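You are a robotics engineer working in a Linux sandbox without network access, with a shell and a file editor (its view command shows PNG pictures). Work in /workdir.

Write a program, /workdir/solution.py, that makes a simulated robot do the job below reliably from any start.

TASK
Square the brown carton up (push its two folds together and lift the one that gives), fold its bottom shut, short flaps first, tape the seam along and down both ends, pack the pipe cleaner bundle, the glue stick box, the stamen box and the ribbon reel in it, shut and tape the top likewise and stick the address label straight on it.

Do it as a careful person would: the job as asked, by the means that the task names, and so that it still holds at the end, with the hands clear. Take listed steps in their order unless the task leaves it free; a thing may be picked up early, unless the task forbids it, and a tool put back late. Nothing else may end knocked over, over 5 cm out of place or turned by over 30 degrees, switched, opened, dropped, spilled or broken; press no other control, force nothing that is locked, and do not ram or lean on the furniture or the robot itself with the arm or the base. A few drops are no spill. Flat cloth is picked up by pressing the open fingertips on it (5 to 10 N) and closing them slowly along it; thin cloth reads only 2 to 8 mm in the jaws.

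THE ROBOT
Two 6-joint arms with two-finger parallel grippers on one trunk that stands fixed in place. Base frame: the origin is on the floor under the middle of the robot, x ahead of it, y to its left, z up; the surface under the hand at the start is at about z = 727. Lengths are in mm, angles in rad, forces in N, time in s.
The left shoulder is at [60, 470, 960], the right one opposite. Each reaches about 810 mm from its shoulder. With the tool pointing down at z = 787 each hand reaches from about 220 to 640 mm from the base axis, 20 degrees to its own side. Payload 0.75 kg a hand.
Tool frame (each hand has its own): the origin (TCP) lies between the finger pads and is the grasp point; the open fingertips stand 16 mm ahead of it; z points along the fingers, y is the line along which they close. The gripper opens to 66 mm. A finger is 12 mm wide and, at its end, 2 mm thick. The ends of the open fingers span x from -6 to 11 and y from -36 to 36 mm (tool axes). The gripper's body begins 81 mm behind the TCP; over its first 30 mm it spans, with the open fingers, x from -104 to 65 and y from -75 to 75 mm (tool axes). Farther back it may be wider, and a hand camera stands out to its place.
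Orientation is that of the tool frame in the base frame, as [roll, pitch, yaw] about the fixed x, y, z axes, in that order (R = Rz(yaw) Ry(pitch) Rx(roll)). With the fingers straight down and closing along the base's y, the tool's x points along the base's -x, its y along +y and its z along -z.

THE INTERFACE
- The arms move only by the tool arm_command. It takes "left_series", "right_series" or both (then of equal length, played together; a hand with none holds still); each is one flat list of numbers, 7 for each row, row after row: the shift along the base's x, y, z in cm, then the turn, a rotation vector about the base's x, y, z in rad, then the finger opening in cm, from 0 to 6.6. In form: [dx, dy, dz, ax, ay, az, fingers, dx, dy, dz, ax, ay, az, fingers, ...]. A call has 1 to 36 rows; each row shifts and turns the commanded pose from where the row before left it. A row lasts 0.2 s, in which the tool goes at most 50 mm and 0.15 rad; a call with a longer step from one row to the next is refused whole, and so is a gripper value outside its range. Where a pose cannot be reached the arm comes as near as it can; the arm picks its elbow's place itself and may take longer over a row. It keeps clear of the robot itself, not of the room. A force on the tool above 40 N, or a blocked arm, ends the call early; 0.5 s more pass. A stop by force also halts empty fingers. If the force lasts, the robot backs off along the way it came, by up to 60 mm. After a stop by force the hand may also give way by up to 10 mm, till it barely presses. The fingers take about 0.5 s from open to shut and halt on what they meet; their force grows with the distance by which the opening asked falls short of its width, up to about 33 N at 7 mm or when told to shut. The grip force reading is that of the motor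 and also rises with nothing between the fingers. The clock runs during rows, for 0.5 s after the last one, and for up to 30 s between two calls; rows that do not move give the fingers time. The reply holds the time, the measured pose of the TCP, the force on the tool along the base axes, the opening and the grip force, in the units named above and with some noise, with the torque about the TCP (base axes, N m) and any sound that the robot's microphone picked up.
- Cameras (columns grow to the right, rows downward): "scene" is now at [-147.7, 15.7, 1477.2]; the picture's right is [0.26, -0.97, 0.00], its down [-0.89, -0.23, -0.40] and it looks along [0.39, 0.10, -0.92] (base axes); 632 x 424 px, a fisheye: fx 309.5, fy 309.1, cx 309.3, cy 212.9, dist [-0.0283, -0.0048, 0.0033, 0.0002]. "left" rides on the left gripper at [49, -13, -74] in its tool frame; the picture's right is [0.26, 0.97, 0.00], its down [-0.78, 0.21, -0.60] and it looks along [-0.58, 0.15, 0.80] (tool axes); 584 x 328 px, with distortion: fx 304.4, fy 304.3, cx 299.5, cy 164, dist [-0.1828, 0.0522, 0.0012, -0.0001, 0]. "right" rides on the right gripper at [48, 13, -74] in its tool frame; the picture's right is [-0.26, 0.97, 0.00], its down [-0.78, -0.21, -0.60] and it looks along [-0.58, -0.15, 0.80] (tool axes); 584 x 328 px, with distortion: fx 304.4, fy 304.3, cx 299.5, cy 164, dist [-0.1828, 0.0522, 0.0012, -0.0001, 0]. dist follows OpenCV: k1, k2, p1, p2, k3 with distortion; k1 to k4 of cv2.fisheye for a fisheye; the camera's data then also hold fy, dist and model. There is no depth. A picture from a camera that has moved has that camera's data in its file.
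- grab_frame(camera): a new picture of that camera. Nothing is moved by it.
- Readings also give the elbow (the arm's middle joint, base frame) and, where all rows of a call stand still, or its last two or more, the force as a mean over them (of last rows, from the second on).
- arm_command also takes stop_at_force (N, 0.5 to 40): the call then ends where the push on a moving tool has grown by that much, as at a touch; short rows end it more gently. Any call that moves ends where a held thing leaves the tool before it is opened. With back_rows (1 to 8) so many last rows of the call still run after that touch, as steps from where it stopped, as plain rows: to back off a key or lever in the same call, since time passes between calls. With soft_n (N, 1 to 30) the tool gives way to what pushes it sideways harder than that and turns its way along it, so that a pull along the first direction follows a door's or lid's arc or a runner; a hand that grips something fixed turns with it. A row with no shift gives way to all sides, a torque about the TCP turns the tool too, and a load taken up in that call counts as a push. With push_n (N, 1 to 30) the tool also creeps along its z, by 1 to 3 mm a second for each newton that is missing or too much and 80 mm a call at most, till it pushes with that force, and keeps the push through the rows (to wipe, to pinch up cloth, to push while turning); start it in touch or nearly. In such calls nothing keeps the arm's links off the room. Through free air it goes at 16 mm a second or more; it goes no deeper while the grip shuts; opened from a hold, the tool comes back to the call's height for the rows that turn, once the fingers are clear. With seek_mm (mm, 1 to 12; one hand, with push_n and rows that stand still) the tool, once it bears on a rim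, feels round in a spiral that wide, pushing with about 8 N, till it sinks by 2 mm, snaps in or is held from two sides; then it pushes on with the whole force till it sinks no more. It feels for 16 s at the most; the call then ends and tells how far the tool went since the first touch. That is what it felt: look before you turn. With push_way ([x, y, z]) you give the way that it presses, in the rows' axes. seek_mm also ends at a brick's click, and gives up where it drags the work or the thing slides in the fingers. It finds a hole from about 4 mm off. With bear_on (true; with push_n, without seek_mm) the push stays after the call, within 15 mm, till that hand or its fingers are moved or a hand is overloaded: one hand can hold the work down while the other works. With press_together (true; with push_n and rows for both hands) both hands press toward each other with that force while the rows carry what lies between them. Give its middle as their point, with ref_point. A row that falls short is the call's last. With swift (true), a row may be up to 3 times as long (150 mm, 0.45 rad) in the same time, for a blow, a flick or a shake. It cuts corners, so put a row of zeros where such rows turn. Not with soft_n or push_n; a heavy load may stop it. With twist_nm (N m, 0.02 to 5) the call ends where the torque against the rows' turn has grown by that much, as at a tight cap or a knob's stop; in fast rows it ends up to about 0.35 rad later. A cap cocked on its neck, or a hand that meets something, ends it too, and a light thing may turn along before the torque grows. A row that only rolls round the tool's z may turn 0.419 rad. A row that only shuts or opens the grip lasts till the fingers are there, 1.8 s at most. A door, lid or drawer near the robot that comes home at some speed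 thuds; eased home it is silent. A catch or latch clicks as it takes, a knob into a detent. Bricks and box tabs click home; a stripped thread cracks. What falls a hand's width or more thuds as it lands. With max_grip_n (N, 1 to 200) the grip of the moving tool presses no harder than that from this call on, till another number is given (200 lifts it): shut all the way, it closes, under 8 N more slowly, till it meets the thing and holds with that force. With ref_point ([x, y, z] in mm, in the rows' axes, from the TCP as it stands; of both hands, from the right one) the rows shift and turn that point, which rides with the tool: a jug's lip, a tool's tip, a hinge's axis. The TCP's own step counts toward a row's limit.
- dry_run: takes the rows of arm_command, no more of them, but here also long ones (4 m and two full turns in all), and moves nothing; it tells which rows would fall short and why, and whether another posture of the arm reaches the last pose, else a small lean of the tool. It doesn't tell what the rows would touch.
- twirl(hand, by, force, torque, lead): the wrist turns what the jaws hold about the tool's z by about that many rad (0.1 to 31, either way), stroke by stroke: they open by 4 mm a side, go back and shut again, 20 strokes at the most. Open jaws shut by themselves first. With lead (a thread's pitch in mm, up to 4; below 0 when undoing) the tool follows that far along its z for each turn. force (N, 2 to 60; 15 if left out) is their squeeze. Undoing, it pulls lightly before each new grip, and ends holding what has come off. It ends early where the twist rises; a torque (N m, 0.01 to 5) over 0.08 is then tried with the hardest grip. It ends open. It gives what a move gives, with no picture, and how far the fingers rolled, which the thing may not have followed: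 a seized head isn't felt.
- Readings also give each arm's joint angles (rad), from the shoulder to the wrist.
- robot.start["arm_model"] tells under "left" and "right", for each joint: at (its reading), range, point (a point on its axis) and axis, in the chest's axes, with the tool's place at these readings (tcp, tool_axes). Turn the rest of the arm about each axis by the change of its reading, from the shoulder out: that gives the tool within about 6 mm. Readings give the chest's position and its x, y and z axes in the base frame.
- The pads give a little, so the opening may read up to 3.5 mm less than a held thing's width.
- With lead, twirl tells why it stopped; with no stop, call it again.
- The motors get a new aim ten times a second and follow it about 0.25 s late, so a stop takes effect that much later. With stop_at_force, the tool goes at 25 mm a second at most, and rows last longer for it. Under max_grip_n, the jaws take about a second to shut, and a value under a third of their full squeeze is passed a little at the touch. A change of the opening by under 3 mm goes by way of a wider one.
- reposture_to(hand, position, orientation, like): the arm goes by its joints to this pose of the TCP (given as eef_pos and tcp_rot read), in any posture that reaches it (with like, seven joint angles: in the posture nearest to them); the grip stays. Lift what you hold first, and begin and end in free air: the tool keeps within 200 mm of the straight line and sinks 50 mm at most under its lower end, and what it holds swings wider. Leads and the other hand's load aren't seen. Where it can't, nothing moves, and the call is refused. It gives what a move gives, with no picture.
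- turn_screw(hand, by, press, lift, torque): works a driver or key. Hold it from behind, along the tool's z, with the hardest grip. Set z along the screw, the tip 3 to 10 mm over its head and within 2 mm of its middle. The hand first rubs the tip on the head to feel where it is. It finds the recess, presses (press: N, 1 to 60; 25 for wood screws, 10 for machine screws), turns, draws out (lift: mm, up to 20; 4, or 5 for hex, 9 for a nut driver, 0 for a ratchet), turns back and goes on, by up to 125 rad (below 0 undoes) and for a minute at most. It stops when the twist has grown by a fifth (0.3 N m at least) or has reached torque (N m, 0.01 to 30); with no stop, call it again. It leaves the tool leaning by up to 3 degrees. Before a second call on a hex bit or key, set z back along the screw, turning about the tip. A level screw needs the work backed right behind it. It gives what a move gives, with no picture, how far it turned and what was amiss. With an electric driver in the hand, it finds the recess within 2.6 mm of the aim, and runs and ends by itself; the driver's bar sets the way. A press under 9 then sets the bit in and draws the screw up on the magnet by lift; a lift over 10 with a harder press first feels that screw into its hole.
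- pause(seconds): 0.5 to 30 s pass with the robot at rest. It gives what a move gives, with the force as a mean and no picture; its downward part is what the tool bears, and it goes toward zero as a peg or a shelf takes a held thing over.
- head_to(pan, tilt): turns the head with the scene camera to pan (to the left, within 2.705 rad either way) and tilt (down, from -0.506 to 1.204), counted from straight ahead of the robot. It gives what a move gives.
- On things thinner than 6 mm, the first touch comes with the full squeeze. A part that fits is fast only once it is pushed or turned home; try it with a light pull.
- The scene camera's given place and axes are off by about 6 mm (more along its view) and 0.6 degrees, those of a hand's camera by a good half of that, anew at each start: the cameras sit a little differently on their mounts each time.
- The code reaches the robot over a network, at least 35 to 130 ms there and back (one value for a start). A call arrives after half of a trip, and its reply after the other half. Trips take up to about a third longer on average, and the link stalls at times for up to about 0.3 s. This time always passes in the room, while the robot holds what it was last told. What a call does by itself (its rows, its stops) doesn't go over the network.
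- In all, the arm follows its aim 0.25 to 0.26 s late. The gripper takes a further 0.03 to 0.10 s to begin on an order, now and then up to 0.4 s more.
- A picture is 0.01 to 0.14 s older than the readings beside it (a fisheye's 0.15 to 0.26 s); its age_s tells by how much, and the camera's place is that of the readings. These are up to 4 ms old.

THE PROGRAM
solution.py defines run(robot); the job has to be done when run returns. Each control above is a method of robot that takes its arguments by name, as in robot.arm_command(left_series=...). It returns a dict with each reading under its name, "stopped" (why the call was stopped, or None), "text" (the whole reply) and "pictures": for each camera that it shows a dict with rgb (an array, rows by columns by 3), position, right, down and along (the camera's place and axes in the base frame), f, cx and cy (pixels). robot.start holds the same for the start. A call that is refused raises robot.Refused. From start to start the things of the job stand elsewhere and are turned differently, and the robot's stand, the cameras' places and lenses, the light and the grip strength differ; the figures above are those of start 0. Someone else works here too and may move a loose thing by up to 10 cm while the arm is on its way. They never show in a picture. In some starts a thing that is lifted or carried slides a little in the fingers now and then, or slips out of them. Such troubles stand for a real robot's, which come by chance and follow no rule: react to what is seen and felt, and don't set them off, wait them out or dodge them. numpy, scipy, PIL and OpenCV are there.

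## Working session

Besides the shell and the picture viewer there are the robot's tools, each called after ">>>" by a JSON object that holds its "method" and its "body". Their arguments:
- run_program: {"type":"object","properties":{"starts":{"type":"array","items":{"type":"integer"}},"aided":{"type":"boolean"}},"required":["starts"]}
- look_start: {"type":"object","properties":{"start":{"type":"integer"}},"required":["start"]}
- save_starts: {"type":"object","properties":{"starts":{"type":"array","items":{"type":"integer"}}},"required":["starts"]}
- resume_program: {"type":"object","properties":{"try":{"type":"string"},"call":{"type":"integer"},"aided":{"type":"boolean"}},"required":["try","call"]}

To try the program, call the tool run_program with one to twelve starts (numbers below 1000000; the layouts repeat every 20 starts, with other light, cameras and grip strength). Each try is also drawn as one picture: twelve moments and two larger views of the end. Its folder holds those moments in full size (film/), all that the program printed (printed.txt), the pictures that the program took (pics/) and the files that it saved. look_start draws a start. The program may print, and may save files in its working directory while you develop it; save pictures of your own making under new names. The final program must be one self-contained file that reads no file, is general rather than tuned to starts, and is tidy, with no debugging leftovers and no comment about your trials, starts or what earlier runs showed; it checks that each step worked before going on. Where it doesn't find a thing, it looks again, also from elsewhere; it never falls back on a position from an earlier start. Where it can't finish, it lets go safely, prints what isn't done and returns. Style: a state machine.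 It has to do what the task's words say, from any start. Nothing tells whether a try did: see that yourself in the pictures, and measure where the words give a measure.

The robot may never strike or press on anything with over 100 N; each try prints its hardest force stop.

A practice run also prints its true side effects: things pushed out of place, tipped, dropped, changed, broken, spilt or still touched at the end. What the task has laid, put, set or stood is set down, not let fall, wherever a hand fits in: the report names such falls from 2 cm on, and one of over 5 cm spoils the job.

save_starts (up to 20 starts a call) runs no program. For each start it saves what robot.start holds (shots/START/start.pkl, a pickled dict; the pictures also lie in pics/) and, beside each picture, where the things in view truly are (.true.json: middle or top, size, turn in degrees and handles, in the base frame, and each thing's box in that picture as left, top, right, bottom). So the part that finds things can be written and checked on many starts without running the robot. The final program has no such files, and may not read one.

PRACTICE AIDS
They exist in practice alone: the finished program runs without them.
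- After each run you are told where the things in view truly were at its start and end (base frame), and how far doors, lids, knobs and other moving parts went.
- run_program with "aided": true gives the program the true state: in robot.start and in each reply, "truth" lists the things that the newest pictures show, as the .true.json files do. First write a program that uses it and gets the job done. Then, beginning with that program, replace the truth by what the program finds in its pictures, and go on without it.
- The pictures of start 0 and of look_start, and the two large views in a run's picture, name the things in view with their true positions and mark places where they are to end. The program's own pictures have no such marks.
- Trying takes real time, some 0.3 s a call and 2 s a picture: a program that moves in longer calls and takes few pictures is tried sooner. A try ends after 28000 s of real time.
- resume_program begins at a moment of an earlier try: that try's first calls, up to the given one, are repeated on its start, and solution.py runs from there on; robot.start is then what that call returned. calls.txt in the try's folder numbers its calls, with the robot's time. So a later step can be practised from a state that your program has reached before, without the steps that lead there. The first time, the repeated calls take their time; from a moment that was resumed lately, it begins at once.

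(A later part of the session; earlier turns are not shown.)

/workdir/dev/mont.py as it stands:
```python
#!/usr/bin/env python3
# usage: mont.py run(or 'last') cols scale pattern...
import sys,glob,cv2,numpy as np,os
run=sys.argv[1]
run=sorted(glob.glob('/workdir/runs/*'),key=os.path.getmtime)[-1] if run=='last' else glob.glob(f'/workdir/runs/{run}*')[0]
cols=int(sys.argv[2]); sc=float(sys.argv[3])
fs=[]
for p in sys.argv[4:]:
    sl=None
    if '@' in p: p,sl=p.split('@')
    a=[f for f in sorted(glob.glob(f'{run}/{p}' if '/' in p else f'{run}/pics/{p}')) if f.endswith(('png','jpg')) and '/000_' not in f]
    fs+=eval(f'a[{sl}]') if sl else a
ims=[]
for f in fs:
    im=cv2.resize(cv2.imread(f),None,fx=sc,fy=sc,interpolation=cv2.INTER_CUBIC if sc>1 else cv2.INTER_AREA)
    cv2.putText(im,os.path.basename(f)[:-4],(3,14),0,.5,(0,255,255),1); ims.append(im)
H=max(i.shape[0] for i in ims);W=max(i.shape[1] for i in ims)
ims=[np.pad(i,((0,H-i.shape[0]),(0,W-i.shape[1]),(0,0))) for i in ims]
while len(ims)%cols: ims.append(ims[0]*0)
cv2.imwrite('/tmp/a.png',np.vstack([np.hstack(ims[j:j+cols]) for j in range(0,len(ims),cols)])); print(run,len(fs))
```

```bash
cd /workdir/dev; python3 tr.py 036_start16 43 52; python3 tr.py 036_start16 61 67; echo; python3 tr.py 036_start4 48 51; python3 tr.py 036_start4 68 71; python3 tr.py 036_start4 92 99; echo;  python3 tr.py 036_start7 52 55; python3 tr.py 036_start7 70 73; python3 tr.py 036_start7 88 95; echo; python3 tr.py 036_start0 34 44
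```

```text
 43   80 L[447.8  8. 729.9] F[-3 3 1] w0 R[418.5 -373.5 734.7] F[-3 0 2] w0 C[ 387 -101  805] y-4 t0 lw=2
 44   81 L[449.1  7. 730.7] F[-1 2 2] w0 R[418.6 -372.7 734. ] F[-4 0 2] w0 C[ 387 -101  805] y-4 t0 lw=2
 45   82 L[448.  1. 730.6] F[-5 3 3] w0 R[417.9 -365.  734. ] F[-2 0 1] w0 C[ 387 -103  806] y-4 t0 lw=2
 46   84 L[446.3 -1. 730.7] F[1 16 2] w0 R[417.3 -362.9 734.6] F[-3 -16  1] w0 C[ 386 -105  806] y-4 t0 lw=2
 47   86 L[446.3 -1. 730.7] F[1 17 4] w0 R[418. -362.5 750.4] F[3 -15 -3] w0 C[ 386 -105  805] y-4 t0 lw=8
 48   89 L[445.6 -1.7 730.5] F[-4 16 3] w0 R[418.9 -341.4 810.2] F[0 -9 0] w0 C[ 385 -107  805] y-4 t0 lw=32
 49   92 L[438.9 -7.8 729.4] F[-2 4 0] w0 R[421.5 -290.1 864.9] F[1 -3 -2] w0 C[ 381 -114  807] y-3 t0 lw=63
 50   93 L[438.9 -7.8 729.4] F[0 3 0] w0 R[423.7 -263.  877. ] F[-1 -2 -2] w0 C[ 382 -114  807] y-2 t0 lw=74
 51  101 L[448.1 -87.3 906. ] F[-3 12 3] w0 R[430.2 -238.1 876.8] F[-4 -10 -2] w0 C[ 385 -206  860] y-6 t0 lw=135
 52  104 L[449.2 -87.1 905.5] F[-2 12 3] w0 R[431.3 -237.9 877.4] F[-4 -10 -1] w0 C[ 385 -206  860] y-6 t0 lw=135
 61  126 L[445.6 -1.1 732.2] F[-4 4 2] w0 R[432.2 -239.8 871.3] F[-3 -1 0] w0 C[ 433 -111  729] y-3 t0 lw=82
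 62  128 L[443.4 -3.4 731.8] F[-4 8 2] w0 R[431.4 -232.2 875.9] F[-3 -4 -2] w0 C[ 430 -134  730] y-3 t1 lw=94
 63  135 L[463. -77.2 901.3] F[-3 16 0] w0 R[439.4 -247.  875. ] F[-5 -14  5] w0 C[ 444 -195  779] y-7 t29 lw=135
 64  139 L[463.5 -77.6 901.6] F[-1 13 2] w0 R[440. -246.7 875.5] F[-4 -13  4] w0 C[ 445 -194  780] y-7 t29 lw=135
 65  143 L[443.6 -15. 798.7] F[0 -1 1] w0 R[431.4 -246.4 877.6] F[4 3 7] w0 C[ 430 -176  729] y0 t0 lw=104
 66  145 L[445.7 -2.3 736.4] F[-3 3 2] w0 R[433. -223.  873.6] F[-4 -2 0] w0 C[ 430 -167  729] y-1 t0 lw=110
 67  148 L[447.4 38.6 772.4] F[4 -4 -3] w0 R[432.9 -270.2 881.1] F[5 1 4] w0 C[ 430 -167  729] y-1 t0 lw=91

 48   95 L[389.7 41.5 762. ] F[-1 3 2] w0 R[539.5 -316.2 764.1] F[-3 0 1] w0 C[389 -83 805] y22 t0 lw=2
 49   96 L[390.1 40.7 731.1] F[-2 2 3] w0 R[539.5 -315.3 737.4] F[-1 0 2] w0 C[389 -83 805] y22 t0 lw=2
 50   97 L[391.  40.5 731. ] F[-3 3 2] w0 R[539.9 -314.2 737.4] F[2 0 2] w0 C[389 -83 805] y22 t0 lw=2
 51   98 L[391.  40.5 731. ] F[-3 2 2] w0 R[538.3 -314.3 735.8] F[0 0 2] w0 C[389 -83 805] y22 t0 lw=2
 68  129 L[394.8 27.2 732. ] F[-3 3 1] w0 R[531.8 -308.9 733.3] F[7 1 -3] w0 C[392 -89 805] y22 t0 lw=2
 69  131 L[396.1 25.5 731.9] F[-6 15 2] w0 R[528. -310.5 733.6] F[7 -16  1] w0 C[392 -90 806] y22 t0 lw=2
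 70  133 L[397.1 26.2 731.1] F[-4 12 2] w0 R[526.3 -310.1 748.1] F[7 -12 -3] w0 C[392 -90 806] y21 t0 lw=7
 71  136 L[396.2 25.8 730.9] F[-5 10 1] w0 R[522.3 -286.6 812.6] F[9 -9 2] w0 C[393 -91 806] y22 t0 lw=34
 92  195 L[385.5 45.5 816.1] F[-2 2 1] w66 R[502. -230.  814.8] F[-4 -2 1] w66 C[442 -93 729] y21 t0 lw=91
 93  197 L[401.7 14.5 805.5] F[-3 5 1] w66 R[489. -195.9 806.7] F[2 0 1] w66 C[442 -93 729] y21 t0 lw=91
 94  198 L[401.9 11.3 806.3] F[-4 10 1] w66 R[485.7 -194.5 805. ] F[-1 -8 1] w66 C[442 -93 729] y22 t0 lw=90
 95  200 L[399.7 10.8 875.7] F[-2 5 -3] w66 R[484.2 -194.7 877.1] F[3 -3 -4] w66 C[441 -85 733] y23 t2 lw=86
 96  206 L[342.1 -55.2 926.8] F[4 -3 -4] w66 R[359.3 -254.8 928.8] F[3 0 -4] w66 C[404 -80 729] y19 t0 lw=74
 97  207 L[342.6 -55.1 869.2] F[-2 3 3] w66 R[359.9 -255.8 867.1] F[-2 0 3] w66 C[385 -25 729] y18 t0 lw=40
 98  208 L[343.8 -55.2 856.7] F[-3 2 4] w66 R[360.8 -256.3 854.3] F[-3 -2 3] w66 C[384 -17 729] y18 t0 lw=34
 99  210 L[351.5 -50.2 855.4] F[-1 -1 1] w66 R[365.7 -263.3 852.7] F[-2 0 3] w66 C[385 -16 729] y18 t0 lw=34

 53  111 L[347.2 -104.  765.2] F[-2 4 3] w0 R[371.6 -491.3 766.6] F[-2 2 1] w0 C[ 358 -217  729] y4 t0 lw=2
 54  112 L[348.3 -105.7 762.3] F[-3 6 2] w0 R[372.6 -491.3 766. ] F[-1 1 2] w0 C[ 358 -217  729] y4 t0 lw=2
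 55  113 L[349.9 -105.6 731.3] F[-4 4 2] w0 R[372.8 -488.3 734.6] F[-2 0 2] w0 C[ 358 -217  729] y4 t0 lw=2
 70  146 L[353.3 -122.4 730.3] F[-3 6 3] w0 R[372.6 -486.5 733.7] F[2 0 -2] w0 C[ 361 -228  729] y4 t0 lw=2
 71  147 L[353.7 -125.7 730.2] F[0 14 4] w0 R[367.8 -484.8 734.3] F[2 -17  0] w0 C[ 361 -229  729] y3 t0 lw=2
 72  149 L[354.3 -126.2 730.6] F[1 14 4] w0 R[368.8 -484.  751.5] F[3 -16 -2] w0 C[ 361 -230  729] y3 t0 lw=8
 73  152 L[353.7 -126.3 729.8] F[2 7 2] w0 R[368.4 -462.8 810.8] F[4 -9 2] w0 C[ 361 -231  729] y4 t0 lw=33
 88  199 L[342.7 -92.2 815.6] F[-2 3 2] w66 R[375.4 -386.1 815.3] F[0 0 3] w66 C[ 361 -233  729] y6 t0 lw=86
 89  200 L[346.7 -126.7 805.3] F[-4 5 2] w66 R[368.2 -351.6 802.6] F[3 0 -3] w66 C[ 361 -233  729] y6 t0 lw=86
 90  202 L[344.1 -130.6 806. ] F[-2 6 2] w66 R[366.5 -348.6 803. ] F[4 -4 -4] w66 C[ 360 -232  729] y7 t0 lw=85
 91  204 L[343.4 -128.7 874.3] F[0 3 -4] w66 R[365.1 -346.8 881.1] F[0 -4 -4] w66 C[ 380 -228  792] y5 t15 lw=84
 92  209 L[352.8 -91.9 922.1] F[4 0 -5] w66 R[363.8 -306.5 927.2] F[3 -6 -3] w66 C[ 293 -194  849] y4 t36 lw=81
 93  211 L[350.9 -93.5 872.6] F[-6 12 8] w64 R[364.6 -310.  865.1] F[-3 -7 2] w66 C[ 292 -203  795] y4 t35 lw=87 ftf=8
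 94  212 L[350.4 -92.6 852.9] F[-2 8 3] w66 R[365.4 -308.8 852.3] F[-2 -4 2] w66 C[ 312 -204  757] y5 t14 lw=88 ftf=3
 95  214 L[352.4 -92.2 853.1] F[-2 4 2] w66 R[365.7 -309.5 851. ] F[0 1 1] w66 C[ 330 -200  729] y4 t0 lw=89

 34   68 L[328.9 -0.1 737.2] F[-3 3 2] w48 R[225.1 -530.9 1035.2] F[0 0 -2] w66 C[ 378 -227  729] y-33 t0 lw=2
 35   70 L[329.4 -2.6 737.6] F[-1 2 2] w39 R[225. -530.8 1035.5] F[0 0 -1] w66 C[ 378 -227  729] y-33 t0 lw=2
 36   72 L[328.7 -1.2 847.7] F[0 0 1] w10 R[225. -530.8 1035.5] F[-1 0 0] w66 C[ 378 -227  729] y-33 t0 lw=2
 37   74 L[328.1 -0.4 846.9] F[-2 4 1] w21 R[225. -530.8 1035.5] F[-1 0 -2] w66 C[ 378 -227  729] y-33 t0 lw=2
 38   75 L[323.1 11.9 883. ] F[0 -2 -2] w21 R[225.4 -531. 1036.1] F[0 0 -1] w66 C[ 378 -227  729] y-33 t0 lw=2
 39   77 L[323.4 12.2 883.5] F[1 -2 -3] w21 R[225. -530.8 1036.1] F[0 0 0] w66 C[ 378 -227  729] y-33 t0 lw=2
 40   78 L[323.4 12.1 884. ] F[0 -2 -2] w21 R[225.3 -531.3 1080.3] F[-3 1 -3] w66 C[ 378 -227  729] y-33 t0 lw=2
 41   82 L[221.4 531.5 1020.9] F[-1 0 -2] w66 R[225. -531. 1033.6] F[2 -1 3] w66 C[ 378 -227  729] y-33 t0
 43   88 L[221.3 531.7 1021.5] F[0 0 -2] w66 R[261. -407.2 764.1] F[1 -1 2] w0 C[ 378 -227  729] y-33 t0 lw=2
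 44   90 L[221.3 531.7 1021.5] F[0 0 0] w66 R[261.9 -405.7 736.1] F[-1 1 6] w0 C[ 379 -227  732] y-33 t2 lw=2
```

```bash
cd /workdir/dev; python3 tr.py 036_start4 52 55; python3 tr.py 036_start7 56 59;  python3 tr.py 036_start16 53 55; cat ok_turn.py
```

```text
 52   99 L[393.9 31.6 731.2] F[-3 4 2] w0 R[528.4 -306.9 730.7] F[6 2 -4] w0 C[390 -85 806] y22 t0 lw=2
 53  101 L[393.9 30.2 730.8] F[-6 14 6] w0 R[525.8 -306.3 731.5] F[10 -12  0] w0 C[390 -86 806] y22 t0 lw=2
 54  103 L[394.3 30.4 730.7] F[-7 15 4] w0 R[522.1 -307.5 744.9] F[5 -14 -3] w0 C[387 -83 809] y22 t0 lw=2
 55  106 L[394.9 30.4 730.3] F[-4 12 2] w0 R[522.7 -299.5 806.8] F[7 -13 -1] w0 C[383 -70 826] y22 t0 lw=2
 56  115 L[350.7 -116.8 731.3] F[-5 8 3] w0 R[368.5 -478.  731.9] F[4 -2 -3] w0 C[ 358 -222  729] y4 t0 lw=2
 57  116 L[352.5 -118.  731.2] F[-1 16 2] w0 R[366. -477.4 734. ] F[3 -18 -1] w0 C[ 359 -222  729] y3 t0 lw=2
 58  118 L[353. -118.3 730.9] F[0 16 5] w0 R[366.7 -477.1 750.6] F[4 -16 -3] w0 C[ 360 -222  734] y3 t3 lw=2
 59  121 L[352.4 -117.8 729.9] F[2 8 1] w0 R[368.8 -469.  809.6] F[4 -19  1] w0 C[ 360 -220  751] y4 t12 lw=2
 53  108 L[442.8 -12.3 794.5] F[-1 1 1] w0 R[426.4 -252.9 875.7] F[4 2 0] w0 C[ 384 -137  834] y-3 t0 lw=94
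 54  110 L[451.5  2.3 736. ] F[-5 7 4] w0 R[432.2 -225.7 880.5] F[-5 -6 4] w0 C[ 389 -109  805] y-3 t0 lw=86
 55  113 L[448.5 39. 771.7] F[4 -3 -3] w0 R[425.6 -271.1 879.9] F[5 2 -2] w0 C[ 388 -109  805] y-3 t0 lw=83
def main(b):
    holding(b); b.cmd=CMD; b.grip={'left':0,'right':0}; b.push['left']=-12*Z
    G=rz(9.4); o=A(609.3,-537.3,754)
    b.move(left=(b.goal['left'][0]+Z*60,None,66),push={'left':0*Z},quiet=True)
    b.jmove(right=gunp(o+Z*80,G@ry(45)),quiet=True); b.move(right=gunp(o+Z*45,G),step=15,quiet=True); gun(b)
    b.load['right']=(2*Z,b.load['right'][1]); b.move(right=gunp(o,G),step=5); gun(b)
    b.move(right=gunp(o,G,50),hold=3,quiet=True); b.load['right']=(0*Z,0*Z); b.soft['right'][:]=1; b.tip['right']=A(*TIP)
    b.move(right=gunp(o+Z*130,G,50),quiet=True); print(tr(b.last,'blue tape gun'))
    def both(c,gap,yw,pitch=50,phi=0,dz=0):
        M=rz(yw)@ry(phi)
        return dict(left=at(c+M@A(0,108.8+6*math.sin(math.radians(abs(pitch)))+gap,dz),M@aim(-90,pitch,0),TIP,66),right=at(c+M@A(0,-108.8-6*math.sin(math.radians(abs(pitch)))-gap,dz),M@aim(90,pitch,0),TIP,66))
    def seq(L): return {h:[d[h] for d in L] for h in HANDS}
    c=A(383,-154,853); W=A(385,-150,853)
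    b.move(right=(b.goal['right'][0]+Z*150,None,66),quiet=True)
    b.jmove(**both(c+Z*110,50,43),quiet=True); b.move(**both(c,30,43),quiet=True); b.move(**both(c,-2,43),step=8,quiet=True)
    b.move(**seq([both(c+(W-c)*k,-2,43*(1-k),50-30*k*k,0,-8*k) for k in np.linspace(0,1,9)[1:]]),step=10,quiet=True); b.carton()
    b.move(**both(W,-1,0,20,0,-8),push={'left':-4*Y,'right':4*Y},rows=4); b.carton()
    b.move(**both(W+Z*45,-1,0,20,0,-8),step=12,quiet=True); b.carton()
    for ks in((15,30,45,60,75,90),(105,120,135,150,165,180)):
        b.move(**seq([both(W+Z*45,-1,0,20*math.cos(math.radians(p))**3,p,-8) for p in ks])); b.carton()
    U=A(385,-150,780)
    b.move(**both(U+Z*20,-1,0,-20,180,-8),step=15,quiet=True); b.move(**both(U,-1,0,-20,180,-8),step=5); b.carton()
    b.move(**both(U,-1,0,-20,180,-8),push={h:0*Y for h in HANDS},rows=4,quiet=True)
    b.move(**seq([both(U,30,0,-20,180,-8),both(U+Z*200,60,0,-20,180,-8)]),step=20,quiet=True); b.carton(); b.pic('scene')
    def lf(h,a,r=55,o=4):
        s=-1 if h=='left' else 1; t=math.radians(a)
        return at(U+A(s*(76.7+r*math.sin(t)-o*math.cos(t)),-s*25,51+r*math.cos(t)+o*math.sin(t)),(aim(-100,45,-90) if s<0 else aim(80,45,90)),TIP,0)
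    b.jmove(**{h:lf(h,-10,110) for h in HANDS},quiet=True)
    b.move(**{h:lf(h,-15,60) for h in HANDS},step=12,quiet=True)
    for a in((0,20,40),(60,80),(100,),(115,)):
        t=math.radians(a[-1]); b.move(**{h:[lf(h,x) for x in a] for h in HANDS},step=8,push={h:4*A(s*math.cos(t),0,-math.sin(t)) for h,s in(('left',-1),('right',1))}); b.carton()
    b.pic('scene')
    b.move(**{h:[lf(h,x) for x in(90,70,50,30,10)]+[lf(h,0,130)] for h in HANDS},step=12,push={h:0*Z for h in HANDS},quiet=True); b.carton(); b.pic('scene')
```

```bash
cd /workdir/dev; cat ok_tape.py; grep -n -A8 "^GRASP\|^def gunp\|^def gunR\|^def holding\|^def gun(" lib.py | cut -d- -f2- | head -40; cat ok_label.py; ./pr 030 170 | grep -v "^#[0-9]* [0-9]*s l " | tail -42
```

```text
def main(b):
    W=A(382.5,-152,853); H=43; M=rz(H); refit(b); b.sync('right'); b.grip={'left':66,'right':0}
    c=W+Z*52.8
    g=lambda y,z,psi:gunp(c+M@A(0,y,z),gunR(H,psi))
    RL=M@aim(-90,55,0); hold=lambda y,z:at(c+M@A(0,y,z),RL,TIP,66)
    b.goal['left']=hold(60,4)[:2]; b.cmd=CMD; b.push['left']=-12*Z
    def st(F=None,**k):
        b.move(quiet=True,**k,**({} if F is None else {'push':{'right':M@F}})); o,G=true_gun(b); print(b.n,'F',b.F('right')@M,'roller',(o-c)@M,'tilt',(tr(b.last,'blue tape gun')or{}).get('tilt'))
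        return (o-c)@M
    st(right=g(-135,-52,0))
    st(4*Y,right=g(-121,-52,0),step=4,hold=2)
    st(4*Y,right=g(-121,-8,0),step=6)
    st(2*Y,right=g(-121,2,0),step=3,rows=3)
    st(right=[g(-118,18,0),g(-95,18,0)],step=4)
    st(right=g(-92,12.5,0),step=3)
    st(2*Y-8*Z,right=g(-90,12.5,0),rows=4)
    if st(right=g(-60,12.5,5),step=6)[1]<-100: return
    st(right=g(0,12.5,10),step=8); b.pic('left')
    R2=aim(-100,35,-90); side=lambda z:at(c+M@A(55,20,z),R2,TIP,0)
    b.move(left=hold(60,40),push={'left':0*Z},step=12,quiet=True)
    b.move(left=at(c+M@A(70,70,50),RL,TIP,0),quiet=True); b.jmove(left=side(40),quiet=True); b.move(left=side(2),step=8,push={'left':-12*Z}); b.carton()
    st(right=g(50,12.5,25),step=8)
    st(right=g(98,12.5,40),step=8)
    st(1*Y,right=g(105,12.5,45),rows=4)
    st(right=[g(124,12.5,50),g(124,-8,55)],step=4)
    st(-4*Y,right=g(121,-10,55),rows=4)
    st(-4*Y,right=g(121,-52,55),step=5); b.carton()
    for psi in(35,20):
        st(-3*Y,right=g(121+(35-psi)*.4,-52,psi),step=6)
    st(-2*Y,right=g(127,-70,20),step=6)
    st(0*Y,right=g(150,-70,20),step=6)
    st(right=[g(160,-40,10),g(160,60,0),g(-130,80,0)],step=20); b.carton(); b.pic('scene')
192,32.3,-7),aim(0,50,180)]
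164:def gunp(o,G,g=0):
    return (o+G@GRASP[0],G@GRASP[1],g)
166:def holding(b,w=5):
    b.soft['right'][5]=2.3
    b.tip['right']=-GRASP[0]@GRASP[1]; b.load['right']=(w*Z,(A(-117,42,0)-GRASP[0])@GRASP[1])
169:def gunR(head,psi):
    "psi>0: handle leans toward the travel"
    return rz(head)@rx(-psi)@np.column_stack([-Z,-Y,-X])
172:def gun(b):
    t=tr(b.last,'blue tape gun')
    if t:
        p,R=b.pose('right'); G=R@GRASP[1].T; o=p-G@GRASP[0]; print('    roller',o,'slip',(t['centre']-o)@G-[-141,50,0],(t['handles'][0]-o)@G-[-234,32.3,0] if 'handles' in t else '','tilt',t['tilt'])
def others(b):
    for t in b.last['truth']:
        if 'tape' in t['name'] and 'gun' not in t['name']: print('    ',t)
def true_gun(b):
    t=tr(b.last,'blue tape gun'); p,R=b.pose('right'); G=R@GRASP[1].T
def main(b):
    def lab():
        t=tr(b.last,'address label'); print('    label',t and {k:v for k,v in t.items() if k in('centre','yaw','tilt','foot_top_z')})
    R=aim(0,14,-90); p=lambda x,z,g:at(A(x,145,z),R,TIP,g)
    b.move(left=(b.goal['left'][0]+A(-60,150,20),None,30),quiet=True)
    b.jmove(left=p(480,850,30),quiet=True); b.move(left=p(495,803,30),free=True,quiet=True); b.pic('left')
    b.move(left=p(523,800,30),step=6); b.pic('left')
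    b.move(left=p(523,800,0),hold=4); lab()
    for x,z in((510,801),(480,803),(440,806),(420,900)):
        b.move(left=p(x,z,0),step=6 if z<850 else 20); lab()
    b.pic('left'); b.pic('scene')
    c=A(383,-154,905.8); M=rz(43); RL=M@aim(-90,16,-90); q=lambda y,z,g:at(c+M@A(-38,y,z),RL,TIP,g)
    RR=M@aim(60,50,0); r=lambda y,z,x=-38,g=0:at(c+M@A(x,y,z),RR,TIP,g)
    b.move(left=p(400,990,0),right=(A(412,-537,1020),None,66),quiet=True)
    b.jmove(left=q(40,60,0),right=r(-50,60,g=66),quiet=True); lab(); b.pic('right')
    for y,z in((42,25),(42,12),(42,4)):
        b.move(left=q(y,z,0),step=5); lab()
    b.pic('right')
    b.move(right=r(-15,25),quiet=True); b.move(right=r(-15,4),step=5,push={'right':-6*Z},hold=2); lab()
    b.move(left=q(42,9,10),hold=3); lab()
    b.move(left=q(80,9,10),step=5); lab(); b.pic('scene')
    b.move(left=q(150,60,66),right=r(-50,60,g=66),push={'right':0*Z}); lab(); b.pic('right'); b.pic('scene')
1 F [ 6.  -2.1 -3.2] roller [   8.6 -137.1  -50. ] tilt 91
2 F [ 5.4 -7.5 -3.6] roller [   4.5 -120.7  -52.4] tilt 91
   TEXT ['heard: rip, rip']
3 F [ 1.2 -4.6 -7.6] roller [   2.7 -121.   -11.7] tilt 90
4 F [ 0.3 -1.3 -7.9] roller [   5.9 -121.2    0.1] tilt 90
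5 F [ 6.7 -2.2 -1.1] roller [  8.5 -81.1  18.8] tilt 91
6 F [ 6.9 -2.4 -2.2] roller [  8.6 -78.3  13.8] tilt 91
   TEXT ['heard: rip']
7 F [ 4.8 -1.5  4.1] roller [  5.6 -77.9  12.5] tilt 90
   TEXT ['heard: rip']
8 F [ 4.7 -2.2  5.5] roller [  2.4 -48.   12.6] tilt 90
   TEXT ['heard: rip, rip']
9 F [-4.7 -1.1  0.9] roller [ 1.7 12.6 12.7] tilt 90
     C[326.0, -205.0, 853.0] yaw -47.0 tilt 90 bbf=90 bw=90.1 fbf=90 ftf=2 lbf=90 lw=89.9 rbf=90 rw=89.9
   TEXT ['heard: rip, rip']
15 F [-4.1 -3.2  2.3] roller [ 4.  67.4 12.2] tilt 91
   TEXT ['heard: rip, rip']
16 F [-4.8 -3.8 -5.9] roller [ -4.1 135.4  -9.4] tilt 91
17 F [-4.2 -5.7 -5.6] roller [ -5.9 107.9  17. ] tilt 88
18 F [-3.8 -4.4 -4.8] roller [ -6.4 126.6  -1.9] tilt 88
   TEXT ['heard: rip']
19 F [ 5.9 12.6 -0.8] roller [ -8.7 120.5  -0.4] tilt 88
   TEXT ['heard: rip']
20 F [ 1.3  6.1 -1.1] roller [-23.  120.5 -47.9] tilt 87
     C[327.0, -206.0, 853.0] yaw -47.0 tilt 90 bbf=90 bw=90.1 fbf=90 ftf=2 lbf=90 lw=89.9 rbf=90 rw=89.9
   TEXT ['heard: snap']
21 F [ 4.1  9.1 -2.6] roller [-26.2 127.3 -50.4] tilt 85
22 F [4.9 8.7 0.3] roller [-23.7 138.3 -43.4] tilt 84
23 F [-0.   7.1  5.6] roller [-19.9 151.8 -54.7] tilt 85
24 F [-4.8 -3.8 -5.3] roller [  4.  158.2 -67.1] tilt 91
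25 F [-4.   2.6 -6.9] roller [   4.2 -126.6   82.5] tilt 91
     C[327.0, -206.0, 853.0] yaw -47.0 tilt 90 bbf=90 bw=90.1 fbf=90 ftf=2 lbf=90 lw=89.9 rbf=90 rw=89.9
```

```bash
cd /workdir/dev; sed -n '/^def true_gun/,$p' lib.py; ls ../runs | tail -22 | tr '\n' ' '; ls ../runs/028*/pics ../runs/030*/pics| grep png | tr '\n' ' '; ./pr 030 170 | head -4; ./pr 028 170 | grep -E "roller" | head -12
```

```text
def true_gun(b):
    t=tr(b.last,'blue tape gun'); p,R=b.pose('right'); G=R@GRASP[1].T
    if not t or 'MOCK' in globals(): return p-G@GRASP[0],G
    c,h=np.array(t['centre']),np.array(t['handles'][0]); v=np.cross(G@unit([93,17.7,0]),unit(c-h)); G=rm(v)@G
    return (c+h)/2-G@A(-187.5,41.15,0),G
def refit(b):
    o,G=true_gun(b); p,R=b.pose('right'); GRASP[:]=[(p-o)@G,G.T@R]; holding(b)
033_start13 033_start14 033_start2 033_start4 033_start5 033_start7 033_start8 033_start9 034_start0 034_start1 034_start16 034_start4 034_start6 034_start7 035_start0 035_start16 035_start4 035_start7 036_start0 036_start16 036_start4 036_start7 110_left.png 117_scene.png 118_left.png 125_scene.png 135_scene.png 123_left.png 142_scene.png 1 F [ 6.  -2.1 -3.2] roller [   8.6 -137.1  -50. ] tilt 91
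2 F [ 5.4 -7.5 -3.6] roller [   4.5 -120.7  -52.4] tilt 91
   TEXT ['heard: rip, rip']
3 F [ 1.2 -4.6 -7.6] roller [   2.7 -121.   -11.7] tilt 90
    roller [ 607.6 -535.8  750.1] slip [ 2.4 -1.9  3.1] [ 1.2 -2.1  3. ] tilt 0
    roller [ 632.9 -532.2  755.1] slip [ 2.5 -3.8 -0.3] [ 1.9 -3.4  4.5] tilt 47
    roller [ 607.5 -539.   818.9] slip [ 3.5 -3.7 -2.5] [ 3.6 -2.1  8.8] tilt 53
    roller [ 495.1 -272.2  926.2] slip [4.3 1.9 1.7] [ 4.7  1.4 13.5] tilt 96
    roller [ 476.5 -253.   854.5] slip [5.  1.2 1. ] [ 5.3  1.2 13.1] tilt 96
[  4.4 -10.5  -4.2][  -1.  -104.6  -45.4]    roller [ 453.6 -228.9  860.4] slip [3.4 7.5 1.2] [ 6.3 -3.  12. ] tilt 95
[ 1.1 -5.8 -7.7][  -2.9 -103.5   -4.6]    roller [ 451.5 -229.4  901.2] slip [2.5 7.8 1.2] [ 5.9 -3.5 12. ] tilt 95
[ 1.5 -5.6 -7.2][   0.1 -101.8   12.1]    roller [ 452.5 -226.1  917.9] slip [2.9 7.5 1.2] [ 6.3 -4.3 11.9] tilt 95
[ 4.3 -4.6 -2.7][  -6.  -125.8   -9.2]    roller [ 464.4 -247.7  896.6] slip [5.5 3.5 0.8] [ 6.  -0.6 12.1] tilt 97
[  5.3 -10.9  -3.2][-10.8 -75.5  -2.5]    roller [ 426.6 -214.3  903.3] slip [ 1.  13.9  1.9] [ 6.5 -4.6  7.6] tilt 84
[-5.5 -6.2 -4.6][ -2.3 106.2  -3.5]    roller [308.9 -75.6 902.3] slip [ 2.7  5.  15. ] [ 4.7  1.4 -2.7] tilt 77
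[-5.  -6.  -2.8][ -0.6 111.9  -5.7]    roller [306.2 -70.3 900.1] slip [ 2.4  4.3 19. ] [ 4.8  4.  -4.7] tilt 76
```

```bash
cd /workdir/dev; python3 mont.py 028 2 1 '*right.png@-4:'
```

```text
Traceback (most recent call last):
  File "/workdir/dev/mont.py", line 17, in <module>
    H=max(i.shape[0] for i in ims);W=max(i.shape[1] for i in ims)
ValueError: max() iterable argument is empty
```

View /tmp/a.png

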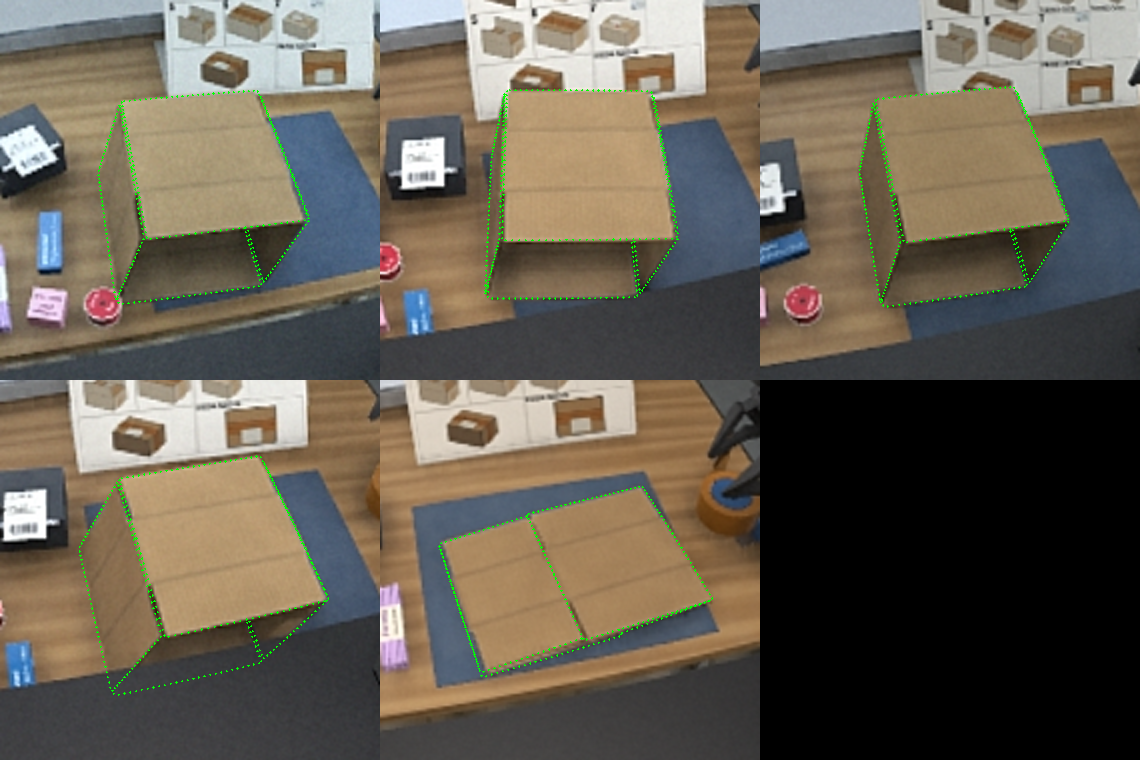

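```bash
cd /workdir/dev; sed -n '/^def main/,$p' ../runs/028_start16/solution.py | head -22; ls ../runs/027*/pics ../runs/029*/pics | grep png | tr '\n' ' '; python3 mont.py 027 2 1 '*right.png@-2:' '../030_start16/pics/123_left.png' '../030_start16/pics/142_scene.png'
```

```text
def main(b):
    W=A(383,-151.7,853); H=43; M=rz(H); G=rz(9.4); o=A(609.3,-537.3,754)
    b.move(right=gunp(o+Z*25,G,50),free=True,quiet=True); b.move(right=gunp(o,G,50),step=12,quiet=True)
    b.move(right=gunp(o,G,0),hold=4); gun(b); holding(b)
    e=A(12,0,-29); piv=lambda t:gunp(o+G@e-G@ry(t)@e,G@ry(t))
    b.move(right=[piv(t) for t in(15,30,45)],step=15,quiet=True); gun(b)
    b.move(right=gunp(o+Z*70,G@ry(45)),step=15); gun(b)
    c=W+Z*52.8
    g=lambda y,z,psi:gunp(c+M@A(0,y,z),gunR(H,psi))
    RL=M@aim(-90,55,0); hold=lambda y,z:at(c+M@A(0,y,z),RL,TIP,66)
    def st(F=None,**k):
        b.move(quiet=True,**k,**({} if F is None else {'push':{'right':M@F}})); print(b.F('right')@M,end='')
        p,R=b.pose('right'); print((p-R@GRASP[1].T@GRASP[0]-c)@M,end=''); gun(b)
    b.jmove(left=hold(60,100),right=g(-170,20,-30),quiet=True); gun(b)
    b.move(left=hold(60,60),right=g(-140,-52,-30),free=True,quiet=True); gun(b)
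    b.move(left=hold(60,4),step=8,push={'left':-12*Z}); b.carton(); b.pic('left')
    st(5*Y,right=g(-121,-52,-30),step=4,hold=2)
    st(5*Y,right=g(-121,-8,-30),step=6)
    st(4*Y,right=g(-121,8,-25),step=3)
    st(-8*Z,right=g(-105,12.5,-20),step=3)
    st(-8*Z,right=g(0,12.5,0),step=8); b.pic('scene'); b.pic('left')
    R2=aim(-100,35,-90); side=lambda z:at(c+M@A(55,20,z),R2,TIP,0)
108_left.png 114_scene.png 115_left.png 122_scene.png 131_scene.png /workdir/runs/027_start16 2ls: cannot access '../runs/029*/pics': No such file or directory
```

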